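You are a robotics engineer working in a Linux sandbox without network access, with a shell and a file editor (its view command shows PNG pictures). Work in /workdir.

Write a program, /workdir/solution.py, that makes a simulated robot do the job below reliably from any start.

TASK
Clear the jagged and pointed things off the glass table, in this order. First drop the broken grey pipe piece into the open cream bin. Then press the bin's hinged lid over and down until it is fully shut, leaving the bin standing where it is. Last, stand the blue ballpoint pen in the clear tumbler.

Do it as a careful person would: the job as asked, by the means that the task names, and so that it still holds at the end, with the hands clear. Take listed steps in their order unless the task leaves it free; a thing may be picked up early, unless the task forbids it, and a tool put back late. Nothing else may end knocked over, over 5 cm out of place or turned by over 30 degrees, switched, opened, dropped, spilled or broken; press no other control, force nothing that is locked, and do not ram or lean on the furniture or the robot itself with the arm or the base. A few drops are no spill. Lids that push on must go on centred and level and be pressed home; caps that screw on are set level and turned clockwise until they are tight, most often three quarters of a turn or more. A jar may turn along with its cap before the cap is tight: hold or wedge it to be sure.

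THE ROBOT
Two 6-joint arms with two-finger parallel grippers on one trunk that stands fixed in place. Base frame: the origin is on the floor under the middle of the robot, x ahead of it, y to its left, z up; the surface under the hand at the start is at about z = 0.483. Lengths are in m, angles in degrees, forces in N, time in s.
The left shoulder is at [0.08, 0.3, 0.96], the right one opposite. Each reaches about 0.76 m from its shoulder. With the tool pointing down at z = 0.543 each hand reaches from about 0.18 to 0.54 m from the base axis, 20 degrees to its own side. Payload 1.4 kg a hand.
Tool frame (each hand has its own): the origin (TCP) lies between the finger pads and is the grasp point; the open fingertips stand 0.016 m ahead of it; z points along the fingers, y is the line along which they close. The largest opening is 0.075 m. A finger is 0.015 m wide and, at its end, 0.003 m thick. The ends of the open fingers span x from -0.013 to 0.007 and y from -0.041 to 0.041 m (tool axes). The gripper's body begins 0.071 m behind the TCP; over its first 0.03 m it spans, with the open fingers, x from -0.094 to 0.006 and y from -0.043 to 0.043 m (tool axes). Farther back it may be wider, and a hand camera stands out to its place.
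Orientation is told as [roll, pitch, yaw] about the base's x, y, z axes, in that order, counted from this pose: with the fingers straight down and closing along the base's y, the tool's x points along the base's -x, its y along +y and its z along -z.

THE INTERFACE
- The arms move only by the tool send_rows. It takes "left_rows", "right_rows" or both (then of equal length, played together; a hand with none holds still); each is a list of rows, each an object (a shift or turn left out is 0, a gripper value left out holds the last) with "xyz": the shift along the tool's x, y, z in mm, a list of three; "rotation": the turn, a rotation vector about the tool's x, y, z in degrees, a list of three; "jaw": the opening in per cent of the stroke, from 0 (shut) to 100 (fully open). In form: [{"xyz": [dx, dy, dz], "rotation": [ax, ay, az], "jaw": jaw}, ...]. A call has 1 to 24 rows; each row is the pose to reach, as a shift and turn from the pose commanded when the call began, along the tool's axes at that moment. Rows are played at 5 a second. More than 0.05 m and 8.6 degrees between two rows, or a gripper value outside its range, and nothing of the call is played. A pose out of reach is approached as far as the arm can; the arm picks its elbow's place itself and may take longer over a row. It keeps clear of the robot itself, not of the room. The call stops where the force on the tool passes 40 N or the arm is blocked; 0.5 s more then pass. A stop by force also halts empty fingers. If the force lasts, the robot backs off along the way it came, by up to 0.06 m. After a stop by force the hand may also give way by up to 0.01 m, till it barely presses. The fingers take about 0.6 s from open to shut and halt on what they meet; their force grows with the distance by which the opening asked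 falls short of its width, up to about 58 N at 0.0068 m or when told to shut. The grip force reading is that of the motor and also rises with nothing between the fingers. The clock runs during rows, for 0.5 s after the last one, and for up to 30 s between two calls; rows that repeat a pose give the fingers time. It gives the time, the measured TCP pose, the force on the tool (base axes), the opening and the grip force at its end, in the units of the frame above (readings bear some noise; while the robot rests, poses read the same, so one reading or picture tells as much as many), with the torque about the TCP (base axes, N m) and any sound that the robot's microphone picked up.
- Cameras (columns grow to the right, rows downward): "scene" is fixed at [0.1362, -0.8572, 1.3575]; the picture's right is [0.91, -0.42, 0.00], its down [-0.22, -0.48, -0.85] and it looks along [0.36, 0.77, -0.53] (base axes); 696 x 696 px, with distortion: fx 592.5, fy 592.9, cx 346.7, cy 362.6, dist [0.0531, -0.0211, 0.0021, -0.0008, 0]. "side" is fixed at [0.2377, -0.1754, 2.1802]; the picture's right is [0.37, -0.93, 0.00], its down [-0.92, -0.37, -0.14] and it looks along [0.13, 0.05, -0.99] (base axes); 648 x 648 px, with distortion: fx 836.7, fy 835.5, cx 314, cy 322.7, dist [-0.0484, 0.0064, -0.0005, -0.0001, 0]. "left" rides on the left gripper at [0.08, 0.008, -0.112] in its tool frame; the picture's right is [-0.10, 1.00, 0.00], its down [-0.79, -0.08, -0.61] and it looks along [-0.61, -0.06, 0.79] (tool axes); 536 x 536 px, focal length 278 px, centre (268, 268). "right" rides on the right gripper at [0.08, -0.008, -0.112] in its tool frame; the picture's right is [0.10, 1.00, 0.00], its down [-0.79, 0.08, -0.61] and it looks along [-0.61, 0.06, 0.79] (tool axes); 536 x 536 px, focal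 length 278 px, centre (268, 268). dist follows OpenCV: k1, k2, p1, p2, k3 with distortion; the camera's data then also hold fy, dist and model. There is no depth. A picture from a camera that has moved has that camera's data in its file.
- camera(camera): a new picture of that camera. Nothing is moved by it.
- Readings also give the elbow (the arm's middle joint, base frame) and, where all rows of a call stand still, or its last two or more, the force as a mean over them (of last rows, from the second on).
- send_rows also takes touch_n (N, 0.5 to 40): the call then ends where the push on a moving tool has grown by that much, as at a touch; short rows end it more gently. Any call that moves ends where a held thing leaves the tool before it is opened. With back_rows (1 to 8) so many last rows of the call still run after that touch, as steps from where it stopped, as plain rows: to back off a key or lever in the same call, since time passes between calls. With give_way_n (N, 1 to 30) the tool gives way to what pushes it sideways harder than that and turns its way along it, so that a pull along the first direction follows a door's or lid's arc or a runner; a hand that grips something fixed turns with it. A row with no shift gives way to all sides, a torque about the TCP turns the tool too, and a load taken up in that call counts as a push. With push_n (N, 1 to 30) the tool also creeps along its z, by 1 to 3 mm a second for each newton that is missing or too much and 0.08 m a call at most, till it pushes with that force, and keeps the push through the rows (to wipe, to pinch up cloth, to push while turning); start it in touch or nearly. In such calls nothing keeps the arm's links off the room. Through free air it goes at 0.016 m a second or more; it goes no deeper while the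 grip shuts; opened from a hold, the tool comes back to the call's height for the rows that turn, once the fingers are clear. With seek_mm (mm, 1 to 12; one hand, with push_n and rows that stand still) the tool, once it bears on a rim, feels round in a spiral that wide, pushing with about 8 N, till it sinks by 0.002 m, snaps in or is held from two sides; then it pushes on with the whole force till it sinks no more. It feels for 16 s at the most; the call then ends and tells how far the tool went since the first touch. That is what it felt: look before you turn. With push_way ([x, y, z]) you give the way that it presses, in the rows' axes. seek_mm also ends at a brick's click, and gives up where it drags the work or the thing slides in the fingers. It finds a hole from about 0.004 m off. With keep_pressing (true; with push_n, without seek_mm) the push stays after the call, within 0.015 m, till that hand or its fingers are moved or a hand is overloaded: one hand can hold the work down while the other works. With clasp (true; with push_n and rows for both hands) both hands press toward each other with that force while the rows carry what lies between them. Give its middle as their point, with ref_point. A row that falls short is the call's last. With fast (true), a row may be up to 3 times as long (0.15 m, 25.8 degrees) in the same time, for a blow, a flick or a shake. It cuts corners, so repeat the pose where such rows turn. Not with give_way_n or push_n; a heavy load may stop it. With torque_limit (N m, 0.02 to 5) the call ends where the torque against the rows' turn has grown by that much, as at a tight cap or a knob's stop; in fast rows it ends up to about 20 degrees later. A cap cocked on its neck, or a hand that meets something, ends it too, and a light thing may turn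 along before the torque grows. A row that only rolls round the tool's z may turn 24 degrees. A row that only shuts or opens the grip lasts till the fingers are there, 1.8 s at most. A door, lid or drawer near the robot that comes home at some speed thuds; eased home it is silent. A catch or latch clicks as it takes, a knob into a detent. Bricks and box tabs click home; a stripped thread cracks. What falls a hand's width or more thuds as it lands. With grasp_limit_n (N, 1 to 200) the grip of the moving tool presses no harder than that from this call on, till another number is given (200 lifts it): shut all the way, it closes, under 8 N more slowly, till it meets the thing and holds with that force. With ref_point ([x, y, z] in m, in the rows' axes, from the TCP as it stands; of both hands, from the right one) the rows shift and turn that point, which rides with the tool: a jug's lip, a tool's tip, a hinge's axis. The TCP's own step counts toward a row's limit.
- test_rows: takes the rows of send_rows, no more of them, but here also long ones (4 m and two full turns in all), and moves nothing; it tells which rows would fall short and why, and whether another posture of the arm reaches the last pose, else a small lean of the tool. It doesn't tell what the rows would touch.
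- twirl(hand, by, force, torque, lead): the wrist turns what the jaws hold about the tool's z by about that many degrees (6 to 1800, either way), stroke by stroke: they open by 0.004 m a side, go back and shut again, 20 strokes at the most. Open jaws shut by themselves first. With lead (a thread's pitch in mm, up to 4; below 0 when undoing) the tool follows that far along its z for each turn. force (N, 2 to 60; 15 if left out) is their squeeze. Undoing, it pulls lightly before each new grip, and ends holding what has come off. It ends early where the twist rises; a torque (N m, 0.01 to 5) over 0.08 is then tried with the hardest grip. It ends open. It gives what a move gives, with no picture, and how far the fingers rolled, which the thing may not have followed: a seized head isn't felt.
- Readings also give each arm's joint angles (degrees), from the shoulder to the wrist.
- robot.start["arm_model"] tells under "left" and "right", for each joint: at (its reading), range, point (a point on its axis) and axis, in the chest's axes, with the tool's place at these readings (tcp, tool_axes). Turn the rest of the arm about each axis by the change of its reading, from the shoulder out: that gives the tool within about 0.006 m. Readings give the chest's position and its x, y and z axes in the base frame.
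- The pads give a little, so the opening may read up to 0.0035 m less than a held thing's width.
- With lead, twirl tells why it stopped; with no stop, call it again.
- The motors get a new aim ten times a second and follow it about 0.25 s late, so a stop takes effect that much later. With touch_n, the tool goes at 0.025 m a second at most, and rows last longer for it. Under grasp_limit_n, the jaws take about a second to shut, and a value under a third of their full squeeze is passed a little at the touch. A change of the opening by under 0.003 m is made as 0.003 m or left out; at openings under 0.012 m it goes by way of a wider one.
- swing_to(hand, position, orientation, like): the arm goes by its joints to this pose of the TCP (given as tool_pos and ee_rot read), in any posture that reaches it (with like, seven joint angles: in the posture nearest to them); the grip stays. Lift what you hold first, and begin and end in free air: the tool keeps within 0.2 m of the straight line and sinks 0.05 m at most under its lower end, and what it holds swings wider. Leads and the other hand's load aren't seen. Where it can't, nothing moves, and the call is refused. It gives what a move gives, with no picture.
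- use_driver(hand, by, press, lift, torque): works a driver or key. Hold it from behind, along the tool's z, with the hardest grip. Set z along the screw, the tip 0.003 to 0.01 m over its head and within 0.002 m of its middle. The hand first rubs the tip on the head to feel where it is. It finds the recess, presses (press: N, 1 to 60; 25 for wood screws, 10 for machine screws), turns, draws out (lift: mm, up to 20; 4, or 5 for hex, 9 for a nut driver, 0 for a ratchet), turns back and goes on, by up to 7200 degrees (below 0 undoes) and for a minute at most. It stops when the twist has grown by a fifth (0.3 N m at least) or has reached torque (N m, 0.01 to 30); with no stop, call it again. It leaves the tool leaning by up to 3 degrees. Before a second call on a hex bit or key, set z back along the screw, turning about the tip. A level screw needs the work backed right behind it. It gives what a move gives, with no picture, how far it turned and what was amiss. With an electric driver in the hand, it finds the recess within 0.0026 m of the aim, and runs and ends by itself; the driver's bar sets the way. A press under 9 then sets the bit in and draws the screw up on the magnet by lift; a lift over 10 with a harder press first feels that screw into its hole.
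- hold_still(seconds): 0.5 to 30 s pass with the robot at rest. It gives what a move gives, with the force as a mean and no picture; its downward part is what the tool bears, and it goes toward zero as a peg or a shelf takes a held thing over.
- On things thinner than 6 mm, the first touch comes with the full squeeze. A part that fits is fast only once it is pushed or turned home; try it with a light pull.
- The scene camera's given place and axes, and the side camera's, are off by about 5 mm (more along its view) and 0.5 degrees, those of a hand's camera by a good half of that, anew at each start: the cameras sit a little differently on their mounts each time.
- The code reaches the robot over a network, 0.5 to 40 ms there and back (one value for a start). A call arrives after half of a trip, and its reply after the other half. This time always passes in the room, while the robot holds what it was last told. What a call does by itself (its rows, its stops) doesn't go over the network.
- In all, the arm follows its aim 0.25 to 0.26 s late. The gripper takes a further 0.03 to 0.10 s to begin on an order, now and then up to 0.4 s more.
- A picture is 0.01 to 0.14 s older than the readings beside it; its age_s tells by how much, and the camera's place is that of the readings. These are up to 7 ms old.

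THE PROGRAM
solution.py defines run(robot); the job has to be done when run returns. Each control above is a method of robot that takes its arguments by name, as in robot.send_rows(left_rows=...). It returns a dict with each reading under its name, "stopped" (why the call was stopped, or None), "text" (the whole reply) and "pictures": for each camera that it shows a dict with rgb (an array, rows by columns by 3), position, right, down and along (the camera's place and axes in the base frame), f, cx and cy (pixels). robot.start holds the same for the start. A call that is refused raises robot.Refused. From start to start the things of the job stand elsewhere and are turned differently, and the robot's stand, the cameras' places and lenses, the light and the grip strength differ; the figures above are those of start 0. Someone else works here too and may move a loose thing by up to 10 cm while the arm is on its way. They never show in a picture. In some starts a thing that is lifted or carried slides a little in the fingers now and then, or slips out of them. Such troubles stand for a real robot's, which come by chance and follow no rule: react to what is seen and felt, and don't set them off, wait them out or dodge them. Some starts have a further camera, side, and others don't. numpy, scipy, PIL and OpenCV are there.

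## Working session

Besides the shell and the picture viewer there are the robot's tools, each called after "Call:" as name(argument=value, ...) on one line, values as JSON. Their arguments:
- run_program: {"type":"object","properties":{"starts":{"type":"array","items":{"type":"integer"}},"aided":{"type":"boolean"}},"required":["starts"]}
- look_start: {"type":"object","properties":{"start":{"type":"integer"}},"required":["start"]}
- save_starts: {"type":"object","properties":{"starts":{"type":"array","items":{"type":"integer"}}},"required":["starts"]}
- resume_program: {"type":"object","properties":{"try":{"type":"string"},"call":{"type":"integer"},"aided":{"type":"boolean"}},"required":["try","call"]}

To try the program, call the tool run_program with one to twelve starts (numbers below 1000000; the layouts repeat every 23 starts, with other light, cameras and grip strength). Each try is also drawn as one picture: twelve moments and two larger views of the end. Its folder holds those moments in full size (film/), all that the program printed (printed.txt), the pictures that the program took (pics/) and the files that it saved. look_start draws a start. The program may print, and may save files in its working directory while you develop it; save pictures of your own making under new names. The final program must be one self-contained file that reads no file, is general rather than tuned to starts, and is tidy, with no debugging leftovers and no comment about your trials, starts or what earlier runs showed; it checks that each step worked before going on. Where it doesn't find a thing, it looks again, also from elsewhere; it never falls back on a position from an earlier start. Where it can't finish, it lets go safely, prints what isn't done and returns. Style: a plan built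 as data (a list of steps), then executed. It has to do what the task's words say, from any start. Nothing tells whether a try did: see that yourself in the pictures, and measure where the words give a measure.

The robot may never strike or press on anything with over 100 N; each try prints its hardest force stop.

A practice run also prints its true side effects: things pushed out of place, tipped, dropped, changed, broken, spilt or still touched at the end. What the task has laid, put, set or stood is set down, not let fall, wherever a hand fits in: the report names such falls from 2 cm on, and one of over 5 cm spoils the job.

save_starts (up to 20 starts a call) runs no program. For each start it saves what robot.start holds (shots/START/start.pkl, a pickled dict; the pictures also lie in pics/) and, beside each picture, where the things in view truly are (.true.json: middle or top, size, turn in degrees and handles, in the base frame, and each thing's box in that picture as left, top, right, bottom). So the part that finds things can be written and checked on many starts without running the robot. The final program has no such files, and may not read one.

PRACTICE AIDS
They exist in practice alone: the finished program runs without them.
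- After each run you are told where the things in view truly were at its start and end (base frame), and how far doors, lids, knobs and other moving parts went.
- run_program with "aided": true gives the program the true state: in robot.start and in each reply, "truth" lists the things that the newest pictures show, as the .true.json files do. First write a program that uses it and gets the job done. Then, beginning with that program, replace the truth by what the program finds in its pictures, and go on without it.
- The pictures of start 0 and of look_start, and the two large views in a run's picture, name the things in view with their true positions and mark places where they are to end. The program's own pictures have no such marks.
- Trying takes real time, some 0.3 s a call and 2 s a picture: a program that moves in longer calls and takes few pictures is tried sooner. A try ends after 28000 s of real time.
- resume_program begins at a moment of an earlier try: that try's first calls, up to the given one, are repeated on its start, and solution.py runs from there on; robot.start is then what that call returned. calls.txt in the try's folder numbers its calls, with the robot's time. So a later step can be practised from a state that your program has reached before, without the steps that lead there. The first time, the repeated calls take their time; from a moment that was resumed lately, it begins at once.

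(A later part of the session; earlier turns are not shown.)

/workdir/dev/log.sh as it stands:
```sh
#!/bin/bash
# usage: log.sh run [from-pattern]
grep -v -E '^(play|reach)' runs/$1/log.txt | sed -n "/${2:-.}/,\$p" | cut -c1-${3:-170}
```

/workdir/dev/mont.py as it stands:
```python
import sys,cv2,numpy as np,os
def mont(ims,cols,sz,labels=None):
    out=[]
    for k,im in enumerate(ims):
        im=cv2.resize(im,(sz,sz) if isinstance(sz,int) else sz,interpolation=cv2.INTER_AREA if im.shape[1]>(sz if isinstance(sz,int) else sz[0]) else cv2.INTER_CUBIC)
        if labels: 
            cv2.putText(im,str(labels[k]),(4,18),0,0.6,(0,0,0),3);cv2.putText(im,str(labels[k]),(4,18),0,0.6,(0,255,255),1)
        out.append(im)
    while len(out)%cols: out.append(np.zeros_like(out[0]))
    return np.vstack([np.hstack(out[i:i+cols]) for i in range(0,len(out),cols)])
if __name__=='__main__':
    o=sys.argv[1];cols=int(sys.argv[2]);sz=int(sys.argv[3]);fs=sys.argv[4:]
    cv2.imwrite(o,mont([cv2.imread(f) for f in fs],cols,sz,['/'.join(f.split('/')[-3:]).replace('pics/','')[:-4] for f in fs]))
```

Call:
run_program(starts=[16,17,18,19,20,21,22], aided=true)

```text
start 16: the program ran to its end; ended at 513 s after 185 calls; force stops 0; side effects: none; picture: runs/016_start16/film.png
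truly, at the start (base frame, m): broken pipe piece middle [0.298, -0.137, 0.51], turned 166.0 degrees; bin top [0.55, -0.23, 0.507], turned 180.0 degrees; pedal bin lid middle [0.55, -0.378, 0.957], turned to 94.0 degrees (shut 0.0, open 94.0); ballpoint pen middle [0.429, 0.092, 0.488], turned 69.0 degrees; tumbler top [0.331, 0.113, 0.495], turned -14.0 degrees; mobile phone middle [0.564, 0.383, 0.584], turned 160.0 degrees; pedal bin middle [0.55, -0.23, 0.656], turned 180.0 degrees; tumbler middle [0.331, 0.113, 0.529], turned -14.0 degrees
truly, at the end (base frame, m): pedal bin lid middle [0.55, -0.229, 0.846], turned to -0.0 degrees (shut 0.0, open 94.0); ballpoint pen middle [0.373, -0.04, 0.489], turned -109.0 degrees; tumbler top [0.331, 0.113, 0.495], turned -14.0 degrees; mobile phone middle [0.564, 0.383, 0.584], turned 160.0 degrees
truly, parts that move: pedal bin lid turns from 0 (shut) to 94 (open) degrees: 94 at the start, -0 to 94 on the way, -0 at the end; pedal turns from 0 (shut) to 6 (open) degrees: -0 at the start, -0 to -0 on the way, -0 at the end
take_pen: the pen is no longer where it was seen
stand_pen: the left arm stopped: stopped in row 19 (left hand): the held thing left the tool; the commanded pose is now the measured one
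take_pen: the pen is no longer where it was seen
take_pen: the pen could not be found
take_pen: the pen is no longer where it was seen
take_pen: the pen is no longer where it was seen
take_pen: the pen is no longer where it was seen
Not done: stand the pen in the tumbler; take the hands clear.

start 17: the program ran to its end; ended at 240 s after 118 calls; force stops 0; side effects: none; picture: runs/016_start17/film.png
truly, at the start (base frame, m): broken pipe piece middle [0.425, -0.05, 0.51], turned -86.0 degrees; pedal bin lid middle [0.55, -0.378, 0.957], turned to 94.0 degrees (shut 0.0, open 94.0); ballpoint pen middle [0.453, 0.123, 0.488], turned -121.0 degrees; tumbler top [0.321, 0.137, 0.495], turned 139.0 degrees; mobile phone middle [0.564, 0.383, 0.584], turned 160.0 degrees; pedal bin middle [0.55, -0.23, 0.656], turned 180.0 degrees; tumbler middle [0.321, 0.137, 0.529], turned 139.0 degrees
truly, at the end (base frame, m): pedal bin lid middle [0.55, -0.229, 0.846], turned to -0.0 degrees (shut 0.0, open 94.0); ballpoint pen middle [0.33, 0.148, 0.552], turned 57.0 degrees; tumbler top [0.321, 0.137, 0.495], turned 140.0 degrees
truly, parts that move: pedal bin lid turns from 0 (shut) to 94 (open) degrees: 94 at the start, -0 to 94 on the way, -0 at the end; pedal turns from 0 (shut) to 6 (open) degrees: -0 at the start, -0 to -0 on the way, -0 at the end
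take_pen: the pen is no longer where it was seen
stand_pen: the right arm stopped: stopped in row 15 (right hand): the arm was blocked; the commanded pose is now the measured one
The job is done.

start 18: the program ran to its end; ended at 222 s after 108 calls; force stops 0; side effects: none; picture: runs/016_start18/film.png
truly, at the start (base frame, m): broken pipe piece middle [0.298, -0.166, 0.51], turned 90.0 degrees; pedal bin lid middle [0.55, -0.428, 0.957], turned to 94.0 degrees (shut 0.0, open 94.0); ballpoint pen middle [0.346, 0.029, 0.488], turned 12.0 degrees; tumbler top [0.33, -0.062, 0.495], turned -103.0 degrees; mobile phone middle [0.564, 0.333, 0.584], turned 160.0 degrees; pedal bin middle [0.55, -0.28, 0.656], turned 180.0 degrees; pedal middle [0.55, -0.13, 0.522], turned to -0.0 degrees (shut 0.0, open 6.0); tumbler middle [0.33, -0.062, 0.529], turned -103.0 degrees
truly, at the end (base frame, m): pedal bin lid middle [0.55, -0.279, 0.846], turned to -0.0 degrees (shut 0.0, open 94.0); ballpoint pen middle [0.345, -0.08, 0.558], turned -48.0 degrees; tumbler top [0.33, -0.062, 0.495], turned -103.0 degrees
truly, parts that move: pedal bin lid turns from 0 (shut) to 94 (open) degrees: 94 at the start, -0 to 94 on the way, -0 at the end; pedal turns from 0 (shut) to 6 (open) degrees: -0 at the start, -0 to -0 on the way, -0 at the end
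take_pipe: the pipe piece is no longer where it was seen
The job is done.

start 19: the program ran to its end; ended at 842 s after 260 calls; force stops 1, the hardest at 50 N; side effects: none; picture: runs/016_start19/film.png
truly, at the start (base frame, m): broken pipe piece middle [0.29, -0.213, 0.51], turned -172.0 degrees; bin top [0.567, -0.285, 0.507], turned -3.0 degrees; pedal bin lid middle [0.575, -0.137, 0.957], turned to 94.0 degrees (shut 0.0, open 94.0); ballpoint pen middle [0.401, -0.051, 0.488], turned 147.0 degrees; tumbler top [0.223, -0.012, 0.495], turned -11.0 degrees; mobile phone middle [0.564, 0.333, 0.584], turned 160.0 degrees; pedal bin middle [0.567, -0.285, 0.656], turned -3.0 degrees; pedal middle [0.559, -0.435, 0.522], turned to -0.0 degrees (shut 0.0, open 6.0)
truly, at the end (base frame, m): pedal bin lid middle [0.567, -0.286, 0.846], turned to -0.0 degrees (shut 0.0, open 94.0); ballpoint pen middle [0.234, 0.01, 0.559], turned 65.0 degrees; tumbler top [0.223, -0.012, 0.495], turned -11.0 degrees
truly, parts that move: pedal bin lid turns from 0 (shut) to 94 (open) degrees: 94 at the start, -0 to 94 on the way, -0 at the end; pedal turns from 0 (shut) to 6 (open) degrees: -0 at the start, -0 to -0 on the way, -0 at the end
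take_pen: the pen is not between the fingers
take_pen: the left arm stopped: stopped in row 1 (left hand): the force on the tool passed its limit at 50 N (the readings are from after the stop); the commanded pose is now the measured one
take_pen: no hand can get at the pen
take_pen: the pen is no longer where it was seen
pen_is_in_tumbler: the tumbler is no longer where it was seen
take_pen: the pen could not be found
take_pen: no hand can get at the pen
Not done: stand the pen in the tumbler; take the hands clear.

start 20: the program ran to its end; ended at 187 s after 99 calls; force stops 0; side effects: none; picture: runs/016_start20/film.png
truly, at the start (base frame, m): broken pipe piece middle [0.288, -0.144, 0.51], turned 72.0 degrees; pedal bin lid middle [0.567, -0.333, 0.957], turned to 94.0 degrees (shut 0.0, open 94.0); ballpoint pen middle [0.439, -0.016, 0.488], turned -7.0 degrees; tumbler top [0.246, 0.096, 0.495], turned 69.0 degrees; mobile phone middle [0.564, 0.383, 0.584], turned 160.0 degrees; pedal bin middle [0.571, -0.185, 0.656], turned 179.0 degrees
truly, at the end (base frame, m): pedal bin lid middle [0.571, -0.184, 0.846], turned to -0.0 degrees (shut 0.0, open 94.0); ballpoint pen middle [0.256, 0.104, 0.552], turned -111.0 degrees; tumbler top [0.246, 0.096, 0.495], turned 69.0 degrees
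truly, parts that move: pedal bin lid turns from 0 (shut) to 94 (open) degrees: 94 at the start, -0 to 94 on the way, -0 at the end; pedal turns from 0 (shut) to 6 (open) degrees: -0 at the start, -0 to -0 on the way, -0 at the end
The job is done.

start 21: the program ran to its end; ended at 266 s after 120 calls; force stops 0; side effects: none; picture: runs/016_start21/film.png
truly, at the start (base frame, m): broken pipe piece middle [0.297, -0.226, 0.51], turned 116.0 degrees; pedal bin lid middle [0.55, -0.378, 0.957], turned to 94.0 degrees (shut 0.0, open 94.0); ballpoint pen middle [0.349, 0.142, 0.488], turned -8.0 degrees; tumbler top [0.35, 0.035, 0.495], turned 150.0 degrees; mobile phone middle [0.564, 0.383, 0.584], turned 160.0 degrees; pedal bin middle [0.55, -0.23, 0.656], turned 180.0 degrees
truly, at the end (base frame, m): pedal bin lid middle [0.55, -0.229, 0.846], turned to -0.0 degrees (shut 0.0, open 94.0); ballpoint pen middle [0.357, 0.011, 0.56], turned -78.0 degrees; tumbler top [0.35, 0.035, 0.495], turned 150.0 degrees; mobile phone middle [0.564, 0.383, 0.584], turned 160.0 degrees; plastic bag middle [0.184, 0.52, 0.412]
truly, parts that move: pedal bin lid turns from 0 (shut) to 94 (open) degrees: 94 at the start, -0 to 94 on the way, -0 at the end; pedal turns from 0 (shut) to 6 (open) degrees: -0 at the start, -0 to -0 on the way, -0 at the end
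take_pipe: the right arm stopped: stopped in row 6 (right hand): the held thing left the tool; the commanded pose is now the measured one
The job is done.

start 22: the program ran to its end; ended at 212 s after 107 calls; force stops 0; side effects: none; picture: runs/016_start22/film.png
truly, at the start (base frame, m): broken pipe piece middle [0.326, -0.134, 0.51], turned 96.0 degrees; pedal bin lid middle [0.55, -0.378, 0.957], turned to 94.0 degrees (shut 0.0, open 94.0); ballpoint pen middle [0.438, 0.022, 0.488], turned -135.0 degrees; tumbler top [0.243, 0.082, 0.495], turned 62.0 degrees; mobile phone middle [0.564, 0.383, 0.584], turned 160.0 degrees; pedal bin middle [0.55, -0.23, 0.656], turned 180.0 degrees
truly, at the end (base frame, m): pedal bin lid middle [0.55, -0.229, 0.846], turned to -0.0 degrees (shut 0.0, open 94.0); ballpoint pen middle [0.219, 0.089, 0.559], turned 176.0 degrees; tumbler top [0.243, 0.082, 0.495], turned 62.0 degrees
truly, parts that move: pedal bin lid turns from 0 (shut) to 94 (open) degrees: 94 at the start, -0 to 94 on the way, -0 at the end; pedal turns from 0 (shut) to 6 (open) degrees: -0 at the start, -0 to -0 on the way, -0 at the end
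take_pen: the pen is no longer where it was seen
The job is done.
```

```bash
cd /workdir; dev/log.sh 016_start16 take_pen 200 | head -80
```

```text
===== take_pen
find tumbler [0.335 0.108 0.483] ERR [  4.  -5. -12.] yaw -0/-14 tilt None
find pen [0.433 0.084 0.488] ERR [ 4. -8. -0.] yaw 69/69 tilt 7
best 0.0864 no hand can get at the pen
grasp right [-0.054 -0.001  0.01 ] 0.03 [ 0.171  0.623 -0.763] [[ 37.303  93.455  62.317  -9.713  23.095 -22.485]]
close pen [0.908 0.381 0.279 0.202]
  moved [1.69  2.784 0.   ] bias [-0.065 -1.727 -5.319] [ 2.664 -1.744 -0.009] ERR [ 6. -6. -0.] yaw 66/69 tilt 7
close pen [0.894 0.578 0.515 0.396]
  moved [-7.915 -5.952  0.   ] bias [ 9.589  7.779 -7.834] [ 3.036 -2.016  0.   ] ERR [23. -3. -0.] yaw 67/67 tilt 22
close pen [0.801 0.786 0.554 0.374]
TROUBLE take_pen the pen is no longer where it was seen
===== recover
===== pen_is_in_tumbler
===== take_pen
find tumbler [0.335 0.107 0.483] ERR [  3.  -5. -12.] yaw 0/-14 tilt None
find pen [0.376 0.063 0.488] ERR [ 5. -8. -0.] yaw 63/63 tilt 7
best 0.0861 no hand can get at the pen
grasp left [-0.048  0.     0.013] 0.03 [ 0.063  0.124 -0.99 ] [[-52.052  95.526  47.54   40.369   7.229  64.498]]
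close pen [0.971 0.574 0.436 0.372]
  moved [ 4.407 -2.174  0.   ] bias [-0.018  7.811 -9.375] [ 3.366 -1.871  0.053] ERR [  9. -10.  -0.] yaw 61/63 tilt 7
close pen [0.938 0.694 0.677 0.42 ]
  moved [ 5.526 -0.328  0.   ] bias [-0.491  7.12  -8.135] [ 4.061 -2.19   0.049] ERR [11. -8. -0.] yaw 61/63 tilt 7
close pen [0.928 0.43  0.384 0.321]
  moved [ 2.465 -3.894  0.   ] bias [ 1.528  8.857 -9.659] [ 3.264 -1.663  0.03 ] ERR [  8. -12.  -0.] yaw 61/63 tilt 7
snap left [('ballpo', [0.371, 0.071, 0.488], 64.0, 8)]
snap left [('ballpo', [0.374, 0.07, 0.547], 63.0, 11)]
===== stand_pen
find tumbler [0.334 0.106 0.483] ERR [  3.  -7. -46.] yaw 0/-14 tilt 0
best 0.0456 the pen cannot be brought into the tumbler
insertion [[-45.284  40.383 116.194   4.794  50.573 -66.423]
 [-48.848  67.764 105.924  -8.083  51.587 -71.863]] [-0.42  -0.242 -0.875]
TROUBLE stand_pen the left arm stopped: stopped in row 19 (left hand): the held thing left the tool; the commanded pose is now the measured one
===== recover
===== pen_is_in_tumbler
leans [array([0.203, 0.202, 0.179]), array([0.175, 0.129, 0.116])]
   None None
best 0.0508 no hand can look there
close tumbler [ 0.727  0.719 -0.102 -0.207]
  moved [-4.285 -2.643 -0.   ] bias [  2.246   2.275 -10.174] [0.113 0.399 0.03 ] ERR [ -1.  -9. -46.] yaw 0/-14 tilt 0
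leans [array([0.136, 0.13 , 0.122])]
   None None
===== take_pen
find tumbler [0.335 0.107 0.483] ERR [  4.  -6. -46.] yaw -0/-14 tilt 0
find pen None None
find pen [ 0.375 -0.047  0.488] ERR [ 2. -7. -1.] yaw -110/-109 tilt 99
best 0.0862 no hand can get at the pen
grasp left [-0.053  0.001  0.011] 0.03 [-0.25  -0.473 -0.845] [[-34.884  95.603  46.132  33.832 -32.075  72.319]]
close pen [0.598 0.501 0.316 0.284]
TROUBLE take_pen the pen is no longer where it was seen
===== recover
===== pen_is_in_tumbler
leans [array([0.206, 0.187, 0.164]), array([0.18 , 0.146, 0.112])]
   None None
best 0.0508 no hand can look there
close tumbler [ 0.712  0.686 -0.132 -0.187]
  moved [-4.446 -4.835 -0.   ] bias [  2.417   4.174 -10.708] [-0.13   0.406  0.036] ERR [ -1. -10. -46.] yaw 0/-14 tilt 0
leans [array([0.134, 0.123, 0.12 ])]
   None None
===== take_pen
find tumbler [0.335 0.106 0.483] ERR [  4.  -7. -46.] yaw 0/-14 tilt 0
find pen None None
find pen None None
best 0.06 no hand can look there
find pen None None
best 0.058 no hand can look there
find pen None None
best 0.06 no hand can look there
find pen None None
best 0.06 no hand can look there
find pen None None
best 0.06 no hand can look there
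find pen None None
TROUBLE take_pen the pen could not be found
===== recover
===== pen_is_in_tumbler
leans [array([0.245, 0.202, 0.198]), array([0.164, 0.157, 0.134])]
   None None
best 0.0508 no hand can look there
close tumbler [ 0.731  0.713  0.684 -0.091]
  moved [ 3.704 -6.637  0.   ] bias [-3.407  4.721 -4.878] [-0.795 -0.816  0.159] ERR [  8. -13. -46.] yaw 0/-14 tilt 0
```

View /workdir/runs/016_start16/film.png

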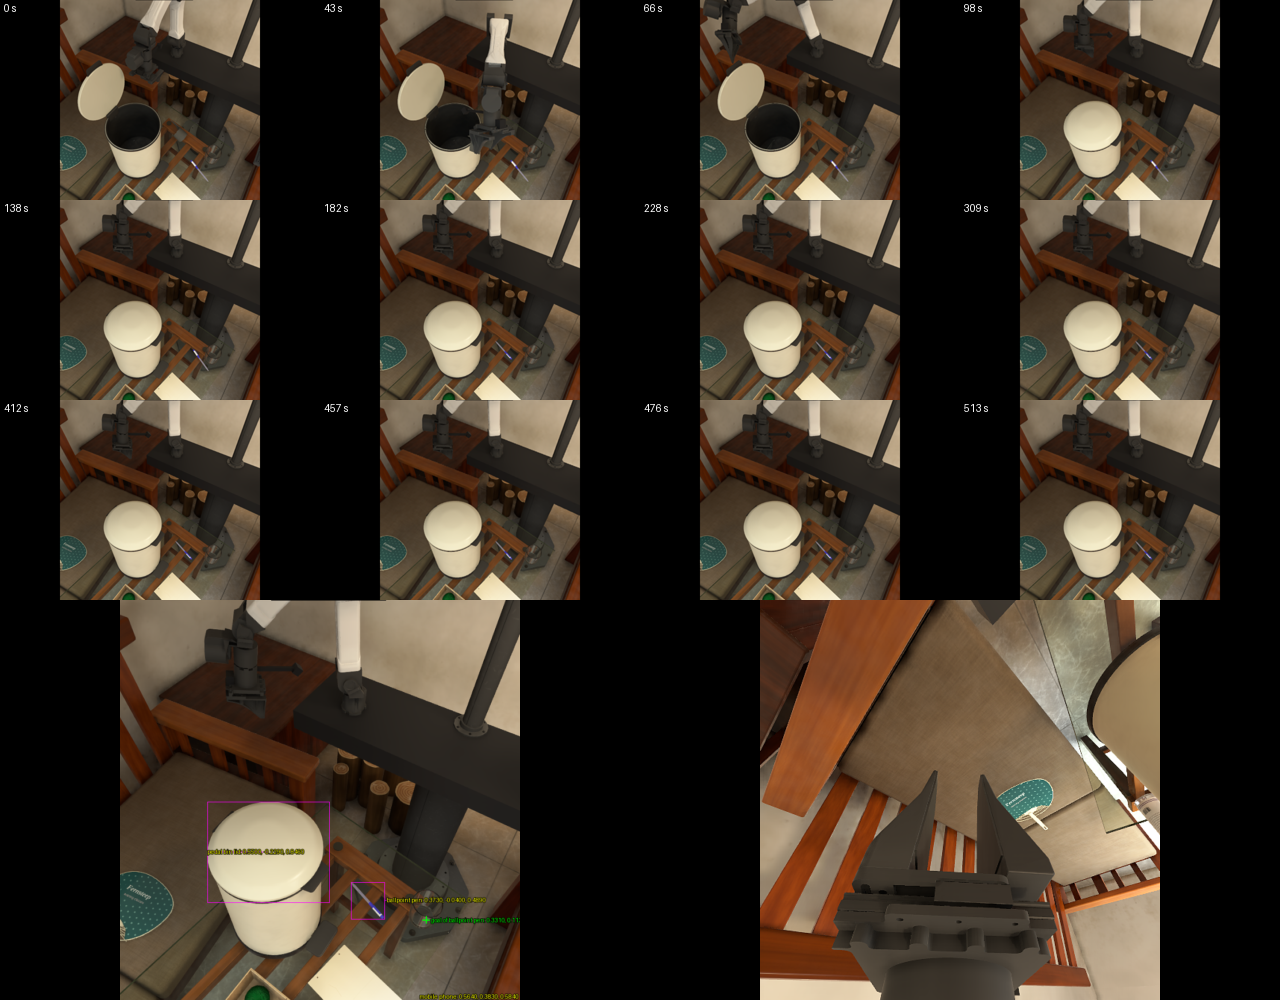

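```bash
cd /workdir; ls runs/016_start16/pics | grep -v json | tr '\n' ' '; dev/log.sh 016_start16 take_pen 200 | tail -32
```

```text
000_left.png 000_right.png 000_scene.png 000_side.png 001_scene.png 002_side.png 008_right.png 011_right.png 013_right.png 017_right.png 020_right.png 021_scene.png 022_side.png 026_right.png 027_scene.png 028_side.png 030_right.png 035_scene.png 036_side.png 037_scene.png 038_side.png 048_scene.png 049_side.png 060_scene.png 061_side.png 062_scene.png 063_side.png 069_right.png 071_right.png 074_right.png 079_scene.png 080_side.png 085_left.png 089_left.png 091_left.png 096_left.png 101_left.png 102_scene.png 103_side.png 108_scene.png 109_side.png 111_left.png 112_scene.png 113_side.png 116_scene.png 117_side.png 122_left.png 127_scene.png 128_side.png 130_left.png 131_scene.png 132_side.png 135_scene.png 136_side.png 140_right.png 146_left.png 152_right.png 157_left.png 159_left.png 162_scene.png 163_side.png 165_left.png 166_scene.png 167_side.png 174_right.png 178_scene.png 179_side.png 181_left.png 182_scene.png 183_side.png 185_scene.png 186_side.png 190_left.png 195_scene.png 196_side.png 198_left.png 199_scene.png 200_side.png 202_scene.png 203_side.png 207_left.png 212_scene.png 213_side.png 215_left.png find pen [ 0.377 -0.046  0.488] ERR [ 4. -6. -1.] yaw -109/-109 tilt 99
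best 0.0753 no hand can get at the pen
grasp left [-0.051 -0.001  0.012] 0.03 [-0.054 -0.411 -0.91 ] [[-39.217  89.507  61.972  15.043 -20.635  67.919]]
close pen [0.545 0.438 0.334 0.32 ]
TROUBLE take_pen the pen is no longer where it was seen
===== recover
===== pen_is_in_tumbler
leans [array([0.191, 0.189, 0.187]), array([0.171, 0.162, 0.145])]
   None None
best 0.0508 no hand can look there
close tumbler [ 0.736 -0.044 -0.128 -0.14 ]
  moved [-7.224 -2.304  0.   ] bias [  4.852   1.536 -11.089] [-0.087  0.663  0.054] ERR [ -2. -10. -46.] yaw -0/-14 tilt 0
leans [array([0.131, 0.128, 0.121])]
   None None
===== take_pen
find tumbler [0.337 0.105 0.483] ERR [  6.  -8. -46.] yaw 0/-14 tilt 0
find pen None None
find pen [ 0.377 -0.046  0.488] ERR [ 4. -6. -1.] yaw -109/-109 tilt 99
best 0.0746 no hand can get at the pen
grasp left [-0.054  0.001  0.01 ] 0.03 [-0.268 -0.588 -0.763] [[-31.785  96.097  48.533  29.224 -39.866  72.713]]
close pen [0.5   0.5   0.421 0.334]
TROUBLE take_pen the pen is no longer where it was seen
===== recover
===== pen_is_in_tumbler
leans [array([0.19 , 0.173, 0.154]), array([0.168, 0.143, 0.139])]
   None None
best 0.0508 no hand can look there
close tumbler [ 0.671 -0.004 -0.115 -0.136]
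  moved [-5.567  0.57   0.   ] bias [ 3.212 -0.722 -9.531] [0.151 0.375 0.095] ERR [ -0.  -8. -46.] yaw 0/-14 tilt 0
leans [array([0.156, 0.152, 0.126])]
   None None
===== recover
```

```bash
cd /workdir; rm -f dev/m?.jpg; python - <<'E'
import cv2, numpy as np
ims=[]
for f in ['122_left','174_right','190_left','207_left']:
    ims.append(cv2.imread(f'runs/016_start16/pics/{f}.png'))
cv2.imwrite('dev/m1.jpg', np.vstack([np.hstack(ims[:2]),np.hstack(ims[2:])]), [1,92])
E
```

```text
(no output)
```

View /workdir/dev/m1.jpg

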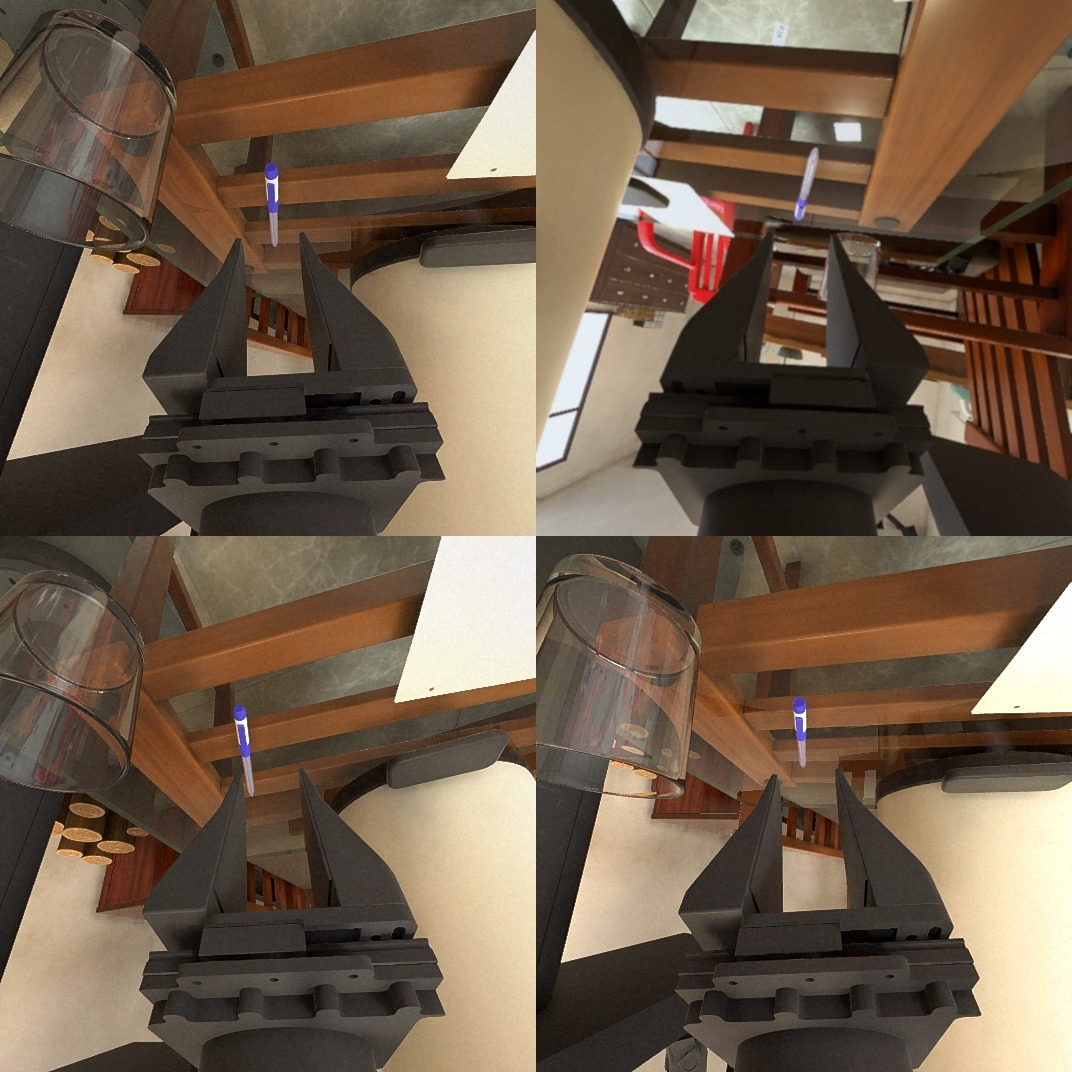

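```bash
cd /workdir; grep -v '^reach' runs/016_start19/log.txt | sed -n '/take_pen/,$p' | cut -c1-210 | head -120
```

```text
===== take_pen
find tumbler [ 0.226 -0.014  0.483] ERR [  3.  -2. -12.] yaw 0/-11 tilt None
find pen [ 0.405 -0.051  0.488] ERR [ 3. -0. -0.] yaw 148/147 tilt 7
best 0.0674 no hand can get at the pen
grasp left [ 0.048 -0.002  0.01 ] 0.03 [ 0.472 -0.456 -0.754] [[-45.559  90.772  81.379 -33.167   1.004 -16.493]]
play left 2 p [0.218 0.486 0.865] err [ 0.1 -1.3 -0.2] [-0.2  0.3 -0.1] F [ 0.2 -0.6 -0.3] o 0.0302 None ([], 132.4)
play left 24 p [0.318 0.022 0.576] err [ 0.9 -0.1  2.7] [-0.   0.2  0.1] F [ 0.4 -0.6  4.2] o 0.0302 None ([], 137.8)
close pen [0.843 0.841 0.515 0.431]
  moved [-23.675   8.089   0.   ] bias [ 24.154  -8.219 -16.834] [2.03  1.018 0.046] ERR [-20.   8.  -0.] yaw 147/147 tilt 7
play left 2 p [0.309 0.017 0.567] err [ 2.  -0.4  2.7] [ 0.  -0.1  0.2] F [0.6 0.1 3.3] o 0.0302 None ([], 139.0)
close pen [0.798 0.798 0.798 0.398]
  moved [-26.692   9.839   0.   ] bias [ 27.514  -9.583 -16.997] [1.962 1.059 0.15 ] ERR [-23.  10.  -0.] yaw 147/147 tilt 7
play left 3 p [0.319 0.003 0.546] err [ 2.6 -2.   4. ] [-0.6 -0.8  0.3] F [1.  1.8 2.3] o 0.0302 None ([], 140.4)
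close pen [0.713 0.71  0.387 0.384]
  moved [-26.809   8.177   0.   ] bias [ 27.509  -7.885 -15.448] [1.553 1.304 0.171] ERR [-23.   8.  -0.] yaw 147/147 tilt 7
play left 3 p [ 0.331 -0.009  0.525] err [ 3.5 -2.5  5.3] [-0.6 -0.5  0.1] F [-0.3  0.9  1.2] o 0.0302 None ([], 141.9)
play left 2 p [ 0.336 -0.013  0.518] err [ 3.5 -2.   4.1] [-0.6 -0.5  0.1] F [-0.6  0.9  3.1] o 0.0302 None ([], 142.8)
play left 2 p [ 0.335 -0.013  0.517] err [ 3.1 -1.6  3.6] [-0.5 -0.5  0.2] F [-0.7  1.3  2.7] o 0.0202 None ([], 144.0)
play left 8 p [ 0.335 -0.014  0.506] err [ 3.4 -2.8 -7.9] [-0.5 -0.6  0.2] F [-2.   2.6  6.8] o 0.0202 None ([], 146.1)
snap left [('broken', [0.611, -0.299, 0.535], 159.0, 0), ('ballpo', [0.401, -0.051, 0.488], 147.0, 7)]
play left 2 p [ 0.336 -0.013  0.506] err [ 0.5  0.5 -0.1] [-0.3 -0.7  0.3] F [-1.1  0.9  4. ] o 0.0 None ([], 147.3)
TROUBLE take_pen the pen is not between the fingers
===== recover
play left 2 p [ 0.333 -0.019  0.508] err [-2.4 -5.1  2.6] [-1.6 -0.4 -0.5] F [-2.1  0.7  3.4] o 0.04 None ([], 148.9)
play left 7 p [0.31  0.027 0.561] err [ -7.4   5.5 -11.4] [ 0.6  0.8 -0.4] F [-0.4 -1.5 -3.7] o 0.04 None ([], 150.8)
play left 2 p [0.318 0.021 0.573] err [ 0.6 -0.3  0.3] [ 0.4  0.5 -0.2] F [-2.2  0.3 -3.5] o 0.04 None ([], 151.8)
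play left 24 p [0.222 0.486 0.869] err [ 4.  -1.4  3.6] [-0.3  0.4  0.1] F [ 0.5 -1.2 -1.6] o 0.04 None ([], 157.1)
===== pen_is_in_tumbler
===== take_pen
find tumbler [ 0.225 -0.014  0.483] ERR [  2.  -2. -12.] yaw -0/-11 tilt None
find pen [ 0.418 -0.063  0.488] ERR [ 4.  0. -0.] yaw 146/145 tilt 7
best 0.0695 no hand can get at the pen
grasp left [ 0.047 -0.002  0.011] 0.03 [ 0.354 -0.421 -0.835] [[-43.772  89.962  70.659 -13.837  -3.365 -13.282]]
play left 2 p [0.222 0.486 0.87 ] err [ 4.1 -1.3  4.1] [-0.1  0.3  0.1] F [1.6 1.5 0. ] o 0.0299 None ([], 170.9)
play left 24 p [0.351 0.007 0.591] err [ 5.4 -0.6  8.4] [ 0.3 -0.1  0.3] F [-1.1  1.2  5. ] o 0.0299 None ([], 176.3)
close pen [0.878 0.876 0.649 0.603]
  moved [-17.084   4.79    0.   ] bias [ 17.365  -4.378 -15.511] [ 2.106  0.921 -0.085] ERR [-13.   5.  -0.] yaw 146/145 tilt 7
play left 2 p [ 0.339 -0.002  0.571] err [ 0.3 -0.8 -1.1] [ 0.3 -0.   0.2] F [-0.5  0.8  3.6] o 0.0299 None ([], 177.5)
close pen [0.856 0.403 0.381 0.322]
  moved [-21.504   6.489   0.   ] bias [ 21.357  -5.577 -16.597] [1.841 1.222 0.098] ERR [-17.   7.  -0.] yaw 146/145 tilt 7
play left 3 p [ 0.346 -0.015  0.549] err [ 0.9 -3.8 -0.6] [-0.3 -0.4  0.1] F [-1.2  2.7  5.1] o 0.0299 None ([], 178.9)
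play left 1 p [ 0.345 -0.014  0.549] err [ 0.3 -4.8 -0.7] [-0.5 -0.3 -0.1] F [0.3 0.2 1.2] o 0.0299 None ([], 179.7)
close pen [0.795 0.795 0.406 0.173]
  moved [-22.404   6.668   0.   ] bias [ 22.731  -5.712 -17.359] [1.538 0.981 0.126] ERR [-18.   7.  -0.] yaw 146/145 tilt 7
play left 2 p [ 0.354 -0.022  0.53 ] err [ 1.2 -4.2  1.3] [-0.8 -0.3 -0.1] F [-1.6  2.4  5.1] o 0.0299 None ([], 180.9)
play left 2 p [ 0.357 -0.026  0.523] err [ 1.2 -4.3  1.3] [-0.8 -0.4 -0.1] F [-0.7  1.6  3.6] o 0.0299 None ([], 181.8)
play left 2 p [ 0.357 -0.026  0.523] err [ 1.2 -4.4  1.3] [-0.7 -0.4 -0. ] F [-0.1  2.   3.5] o 0.0202 None ([], 182.9)
play left 8 p [ 0.356 -0.025  0.506] err [ -0.2  -3.3 -16.1] [-0.3  0.  -0. ] F [-4.1  5.3 14.4] o 0.0198 None ([], 185.1)
snap left [('broken', [0.611, -0.299, 0.535], 159.0, 0), ('ballpo', [0.414, -0.063, 0.488], 145.0, 7)]
play left 2 p [ 0.358 -0.027  0.508] err [ 2.4 -2.4  2.1] [-0.6 -0.2 -0.1] F [1.3 0.5 0.7] o 0.0 stopped in row 1 (left hand): the force on the tool passed its limit at 50 N (the readings are from after the sto
TROUBLE take_pen the left arm stopped: stopped in row 1 (left hand): the force on the tool passed its limit at 50 N (the readings are from after the stop); the commanded pose is now the measured one
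===== recover
play left 8 p [0.347 0.007 0.584] err [-3.8  0.  -6.4] [0.4 0.3 0.1] F [ 0.1 -1.6 -5. ] o 0.0 None (['stops so far: 1, the hardest at 50 N'], 188.1)
play left 24 p [0.219 0.489 0.867] err [1.8 1.4 1.8] [ 0.4 -0.2  0.2] F [ 3.4  1.7 -0.4] o 0.0 None (['stops so far: 1, the hardest at 50 N'], 193.4)
===== pen_is_in_tumbler
===== take_pen
find tumbler [ 0.226 -0.014  0.483] ERR [  3.  -2. -12.] yaw -0/-11 tilt None
find pen [ 0.444 -0.097  0.488] ERR [ 3. -1.  1.] yaw 140/138 tilt 155
best 0.0828 no hand can get at the pen
grasp right [0.044 0.    0.013] 0.03 [ 0.211 -0.177 -0.961] [[ 45.504  93.388  58.573  26.774 -15.951 -94.594]]
play right 2 p [ 0.217 -0.488  0.861] err [-0.9 -0.4 -4.2] [-0.1  0.2 -0.3] F [0.2 0.2 0.1] o 0.0299 None (['stops so far: 1, the hardest at 50 N'], 207.1)
play right 24 p [ 0.601 -0.067  0.909] err [-4.7 -3.9 -3.7] [ 0.2  0.6 -0.3] F [-3.5 -1.8  1.7] o 0.0299 None (['stops so far: 1, the hardest at 50 N'], 212.9)
play right 17 p [ 0.393 -0.049  0.596] err [ 3.5  2.3 -0. ] [ 1.  -0.2 -1. ] F [-0.2  0.   2.9] o 0.0299 None (['stops so far: 1, the hardest at 50 N'], 216.8)
close pen [0.935 0.393 0.301 0.276]
  moved [-1.887  7.492  0.   ] bias [  5.04   -8.933 -10.583] [-0.738 -1.055 -0.032] ERR [1. 7. 1.] yaw 140/138 tilt 155
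play right 2 p [ 0.39  -0.05   0.578] err [ 2.1 -0.5  0.1] [ 0.2 -0.1 -0.7] F [-2.5 -3.   4.3] o 0.0299 None (['stops so far: 1, the hardest at 50 N'], 218.0)
play right 1 p [ 0.392 -0.046  0.578] err [ 3.1  1.3 -0.1] [ 0.3 -0.3 -0.5] F [ 1.7  1.  -1.4] o 0.0299 None (['stops so far: 1, the hardest at 50 N'], 218.9)
close pen [0.926 0.439 0.388 0.301]
  moved [-1.444  9.376  0.   ] bias [  4.841 -10.451 -10.341] [-0.444 -1.14   0.014] ERR [2. 9. 1.] yaw 140/138 tilt 155
play right 3 p [ 0.395 -0.052  0.549] err [ 1.  -0.  -0.1] [ 0.2 -0.1 -0.2] F [-2.8 -1.8  3.2] o 0.0299 None (['stops so far: 1, the hardest at 50 N'], 220.3)
close pen [0.722 0.3   0.296 0.294]
  moved [-0.767  6.571  0.   ] bias [  4.876  -8.037 -11.491] [-0.651 -1.537  0.02 ] ERR [2. 6. 1.] yaw 139/138 tilt 155
play right 3 p [ 0.402 -0.057  0.525] err [-0.2  0.7 -1.2] [-0.2 -0.2 -0.3] F [-2.6 -1.4  3.5] o 0.0299 None (['stops so far: 1, the hardest at 50 N'], 221.8)
play right 2 p [ 0.404 -0.058  0.518] err [0.7 1.6 0.3] [-0.1 -0.2 -0.3] F [-3.1 -2.   3.4] o 0.0299 None (['stops so far: 1, the hardest at 50 N'], 222.7)
play right 2 p [ 0.405 -0.058  0.517] err [ 1.5  1.7 -0.3] [ 0.1 -0.3 -0.3] F [-0.6  0.1  1.3] o 0.0202 None (['stops so far: 1, the hardest at 50 N'], 223.8)
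play right 8 p [ 0.405 -0.058  0.502] err [  1.7   1.7 -15.4] [-0.4  0.1 -0.3] F [-3.2 -2.3  8. ] o 0.0198 None (['stops so far: 1, the hardest at 50 N'], 226.0)
snap right [('ballpo', [0.441, -0.096, 0.487], 138.0, 155)]
play right 2 p [ 0.407 -0.055  0.502] err [1.7 2.3 0. ] [ 0.1 -0.5 -0.3] F [-3.2 -3.6  7.1] o 0.0072 None (['stops so far: 1, the hardest at 50 N'], 227.2)
play right 6 p [ 0.402 -0.061  0.547] err [ -4.5  -5.5 -14.6] [-0.4  0.4 -0.3] F [ 1.8  2.3 -3.4] o 0.0072 None (['stops so far: 1, the hardest at 50 N'], 228.9)
play right 2 p [ 0.405 -0.058  0.559] err [-1.7 -3.2 -3.3] [-0.8  0.8 -0.2] F [-0.5 -1.8 -1. ] o 0.0072 None (['stops so far: 1, the hardest at 50 N'], 230.0)
snap right [('ballpo', [0.442, -0.095, 0.543], 139.0, 155)]
===== stand_pen
find tumbler [ 0.22  -0.004  0.483] ERR [ -3.   8. -46.] yaw -0/-11 tilt 0
best 0.0489 the pen cannot be brought into the tumbler
insertion [[ 41.192  44.445 127.353 -32.247  52.056 -31.205]
 [ 40.508  75.572 114.455 -49.799  52.496 -32.059]] [0.138 0.239 0.961]
play right 16 p [0.24  0.013 0.729] err [2.8 2.3 1.9] [-1.   0.5 -0.5] F [ 0.7  1.5 -3.7] o 0.0072 None (['stops so far: 1, the hardest at 50 N'], 235.2)
play left 2 p [0.218 0.488 0.867] err [0.2 0.9 1.4] [ 0.4 -0.   0.3] F [ 1.2  0.8 -0.3] o 0.0749 None (['stops so far: 1, the hardest at 50 N'], 236.6)
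best 0.0474 the other hand cannot watch the tumbler
post [-0.238 -0.896 -0.374] 0.236
best 0.0501 the other hand cannot watch the tumbler
post [-0.829 -0.176 -0.531] 0.1748
play left 19 p [0.296 0.069 0.666] err [ 2.4 -0.2  0.8] [ 0.2 -0.7  0.1] F [-1.3  1.   1.4] o 0.0749 None (['stops so far: 1, the hardest at 50 N'], 242.7)
close tumbler [ 0.444  0.301 -0.101 -0.112]
  moved [ 2.007 -4.516  0.   ] bias [-4.434  6.121 -7.205] [1.036 0.374 0.013] ERR [ -1.   3. -46.] yaw 0/-11 tilt 0
play left 18 p [0.304 0.109 0.693] err [-4.1  1.  -5. ] [ 0.9  0.7 -0.2] F [ 4.8 -0.5 -5.2] o 0.0749 None (['stops so far: 1, the hardest at 50 N'], 247.2)
close tumbler [ 0.544  0.538 -0.079 -0.083]
  moved [ 5.492 -0.785  0.   ] bias [-5.363  0.204 -8.362] [ 0.74  -0.594  0.024] ERR [  2.   7. -46.] yaw 0/-11 tilt 0
  pen [0.641 0.65 ] [0.14  0.293 0.946] ERR [-8.  4. -6.] yaw 65/63 tilt 100
  swing 2.3442 bias [ -6.623  -1.16  -10.506]
best 0.0473 the pen cannot be brought into the tumbler
play right 1 p [0.243 0.016 0.737] err [2.2 1.5 2.1] [-0.8  0.5 -0.6] F [ 0.1  0.8 -2.4] o 0.0072 None (['stops so far: 1, the hardest at 50 N'], 249.2)
close tumbler [ 0.534 -0.116 -0.151 -0.161]
  moved [4.763 0.344 0.   ] bias [-4.719 -0.394 -8.703] [ 0.798 -0.543  0.008] ERR [  1.   8. -46.] yaw 0/-11 tilt 0
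  pen [0.597 0.651] [0.113 0.255 0.96 ] ERR [-8.  3. -7.] yaw 66/63 tilt 99
  swing -0.9292 bias [ -7.723  -2.44  -11.253]
best 0.048 the pen cannot be brought into the tumbler
play right 7 p [0.242 0.011 0.664] err [3.2 2.5 7.9] [-0.6  0.4 -0.4] F [-0.1  0.1  3. ] o 0.0072 None (['stops so far: 1, the hardest at 50 N'], 252.3)
play right 1 p [0.242 0.011 0.658] err [ 0.7  0.8 -0.8] [-0.4  0.2 -0.3] F [-1.  -0.3  3.9] o 0.0072 None (['stops so far: 1, the hardest at 50 N'], 253.1)
close tumbler [ 0.501 -0.101 -0.144 -0.167]
  moved [ 5.299 -0.019  0.   ] bias [-5.044 -0.176 -8.876] [ 0.609 -0.705  0.016] ERR [  2.   8. -46.] yaw -0/-11 tilt 0
  pen [0.657 0.63 ] [0.125 0.261 0.957] ERR [-6.  4. -5.] yaw 64/64 tilt 99
  swing 0.1141 bias [-4.698 -1.523 -9.181]
best 0.0479 the pen cannot be brought into the tumbler
play right 4 p [0.237 0.007 0.612] err [ 0.8  2.  -2.1] [-0.2  0.1 -0.2] F [0.1 0.1 2.7] o 0.0072 None (['stops so far: 1, the hardest at 50 N'], 255.5)
close tumbler [ 0.447 -0.094 -0.113 -0.139]
  moved [6.328 0.539 0.   ] bias [-5.544 -0.28  -7.117] [ 0.962 -1.053  0.011] ERR [  3.   8. -46.] yaw 0/-11 tilt 0
  pen [0.666 0.542] [0.07  0.26  0.963] ERR [-4.  6. -1.] yaw 75/64 tilt 99
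  swing 0.553 bias [-1.583 -0.024 -4.629]
best 0.0475 the pen cannot be brought into the tumbler
```

View /workdir/runs/016_start19/film.png

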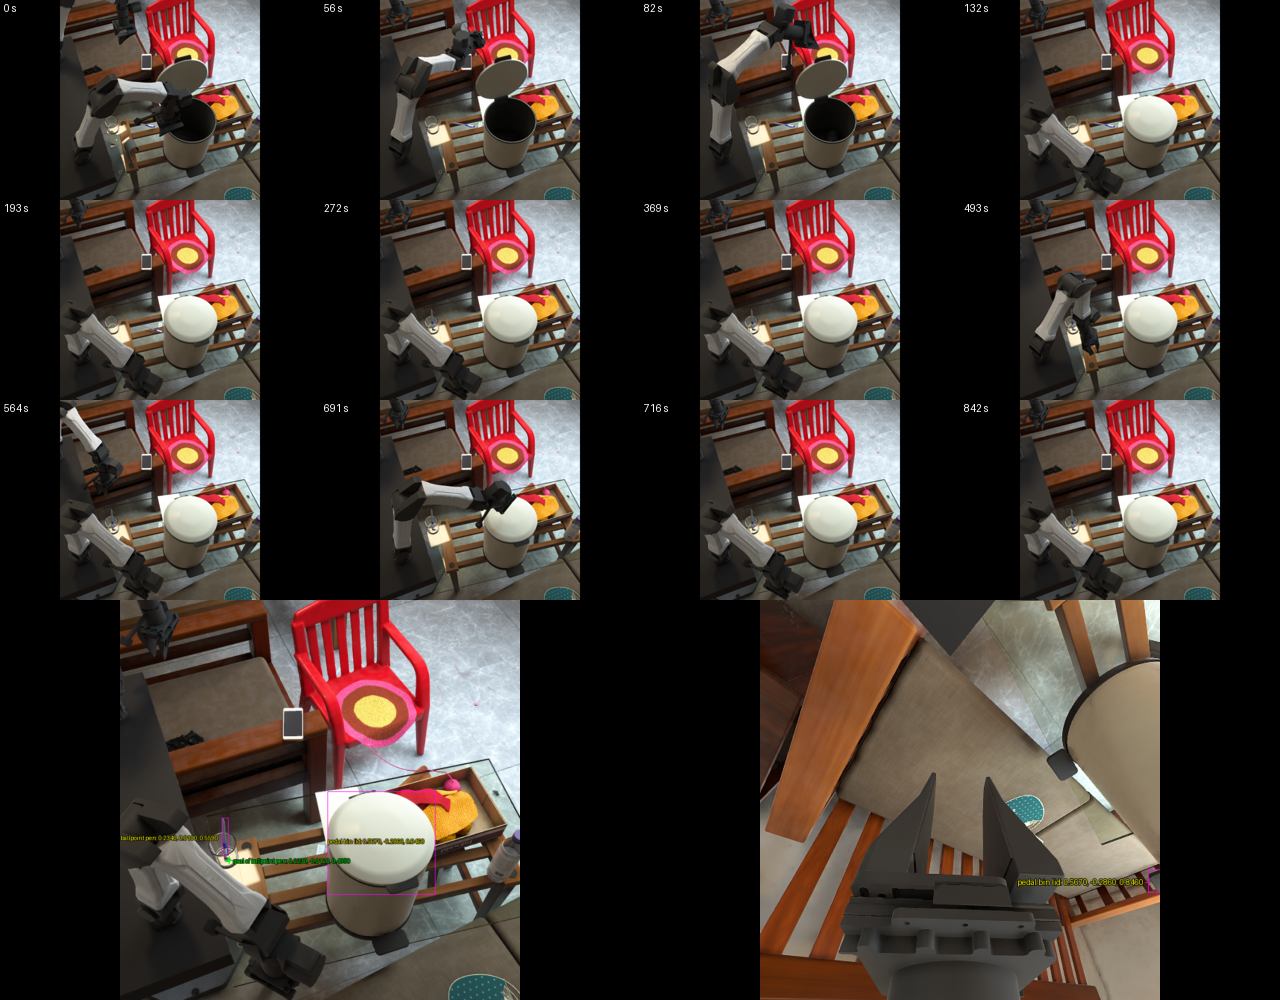

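```bash
cd /workdir; ls runs/016_start19/pics | grep -v json | tr '\n' ' '; ls runs/016_start19/*.jpg | tr '\n' ' '; grep -v -E '^(reach|play)' runs/016_start19/log.txt | sed -n '/stand_pen/,$p' | sed -n '/pen_is_in/,$p' | cut -c1-170 | head -30
```

```text
000_left.png 000_right.png 000_scene.png 000_side.png 001_scene.png 002_side.png 013_right.png 015_right.png 017_right.png 021_right.png 024_right.png 025_scene.png 026_side.png 032_right.png 033_scene.png 034_side.png 036_right.png 039_scene.png 040_side.png 041_scene.png 042_side.png 054_scene.png 055_side.png 066_scene.png 067_side.png 068_scene.png 069_side.png 073_left.png 075_left.png 078_left.png 083_left.png 091_scene.png 092_side.png 096_left.png 098_left.png 101_left.png 107_left.png 112_scene.png 113_side.png 118_right.png 122_right.png 124_right.png 129_right.png 134_right.png 135_scene.png 136_side.png 141_left.png 143_left.png 145_left.png 148_left.png 151_left.png 154_left.png 161_scene.png 162_side.png 164_left.png 165_scene.png 166_side.png 168_scene.png 169_side.png 173_right.png 178_left.png 183_right.png 187_left.png 192_right.png 195_scene.png 196_side.png 198_left.png 199_scene.png 200_side.png 202_scene.png 203_side.png 206_right.png 211_left.png 216_right.png 219_left.png 224_right.png 230_left.png 233_scene.png 234_side.png 236_left.png 237_scene.png 238_side.png 240_scene.png 241_side.png 244_right.png 249_left.png 253_right.png 257_left.png 261_right.png 265_scene.png 266_side.png 268_left.png 269_scene.png 270_side.png 272_scene.png 273_side.png 276_right.png 281_left.png 285_right.png 289_left.png 293_right.png 296_scene.png 297_side.png 299_left.png runs/016_start19/fit01.jpg runs/016_start19/fit02.jpg runs/016_start19/fit03.jpg runs/016_start19/fit04.jpg runs/016_start19/fit05.jpg runs/016_start19/fit06.jpg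 runs/016_start19/fit07.jpg runs/016_start19/fit08.jpg runs/016_start19/fit09.jpg runs/016_start19/fit10.jpg runs/016_start19/fit11.jpg runs/016_start19/fit12.jpg runs/016_start19/fit13.jpg runs/016_start19/fit14.jpg runs/016_start19/fit15.jpg runs/016_start19/fit16.jpg runs/016_start19/fit18.jpg runs/016_start19/fit19.jpg runs/016_start19/fit20.jpg runs/016_start19/fit22.jpg runs/016_start19/fit23.jpg runs/016_start19/fit24.jpg runs/016_start19/fit26.jpg runs/016_start19/fit27.jpg runs/016_start19/fit28.jpg runs/016_start19/fit30.jpg runs/016_start19/fit31.jpg runs/016_start19/fit32.jpg runs/016_start19/fit33.jpg runs/016_start19/fit34.jpg ===== pen_is_in_tumbler
leans [array([0.629, 0.624, 0.606]), array([0.585, 0.58 , 0.47 ])]
   None None
best 0.049 no hand can look there
close tumbler [ 0.54   0.537 -0.058 -0.1  ]
  moved [-2.796  1.575  0.   ] bias [ 1.968 -1.348 -9.171] [0.797 0.514 0.076] ERR [ -6.   9. -46.] yaw 0/-11 tilt 0
leans [array([0.632, 0.483, 0.436])]
   None None
===== take_pen
find tumbler [ 0.226 -0.014  0.483] ERR [  3.  -2. -46.] yaw 0/-11 tilt 0
find pen None None
find pen None None
best 0.06 no hand can look there
find pen None None
best 0.06 no hand can look there
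find pen None None
best 0.06 no hand can look there
find pen None None
best 0.06 no hand can look there
find pen None None
best 0.0553 no hand can look there
find pen [0.205 0.018 0.488] ERR [-29.   8. -71.] yaw 118/65 tilt 104
best -1 no hand can get at the pen
TROUBLE take_pen no hand can get at the pen
===== recover
===== pen_is_in_tumbler
leans [array([0.629, 0.621, 0.4  ]), array([0.594, 0.587, 0.577])]
   None None
best 0.0508 no hand can look there
close tumbler [ 0.606  0.102 -0.004 -0.03 ]
```

```bash
cd /workdir; rm -f dev/m?.jpg; R=runs/016_start19; python dev/mont.py dev/m1.jpg 3 440 $R/fit05.jpg $R/fit06.jpg $R/pics/083_left.png $R/fit09.jpg $R/pics/107_left.png $R/pics/164_left.png
```

```text
(no output)
```

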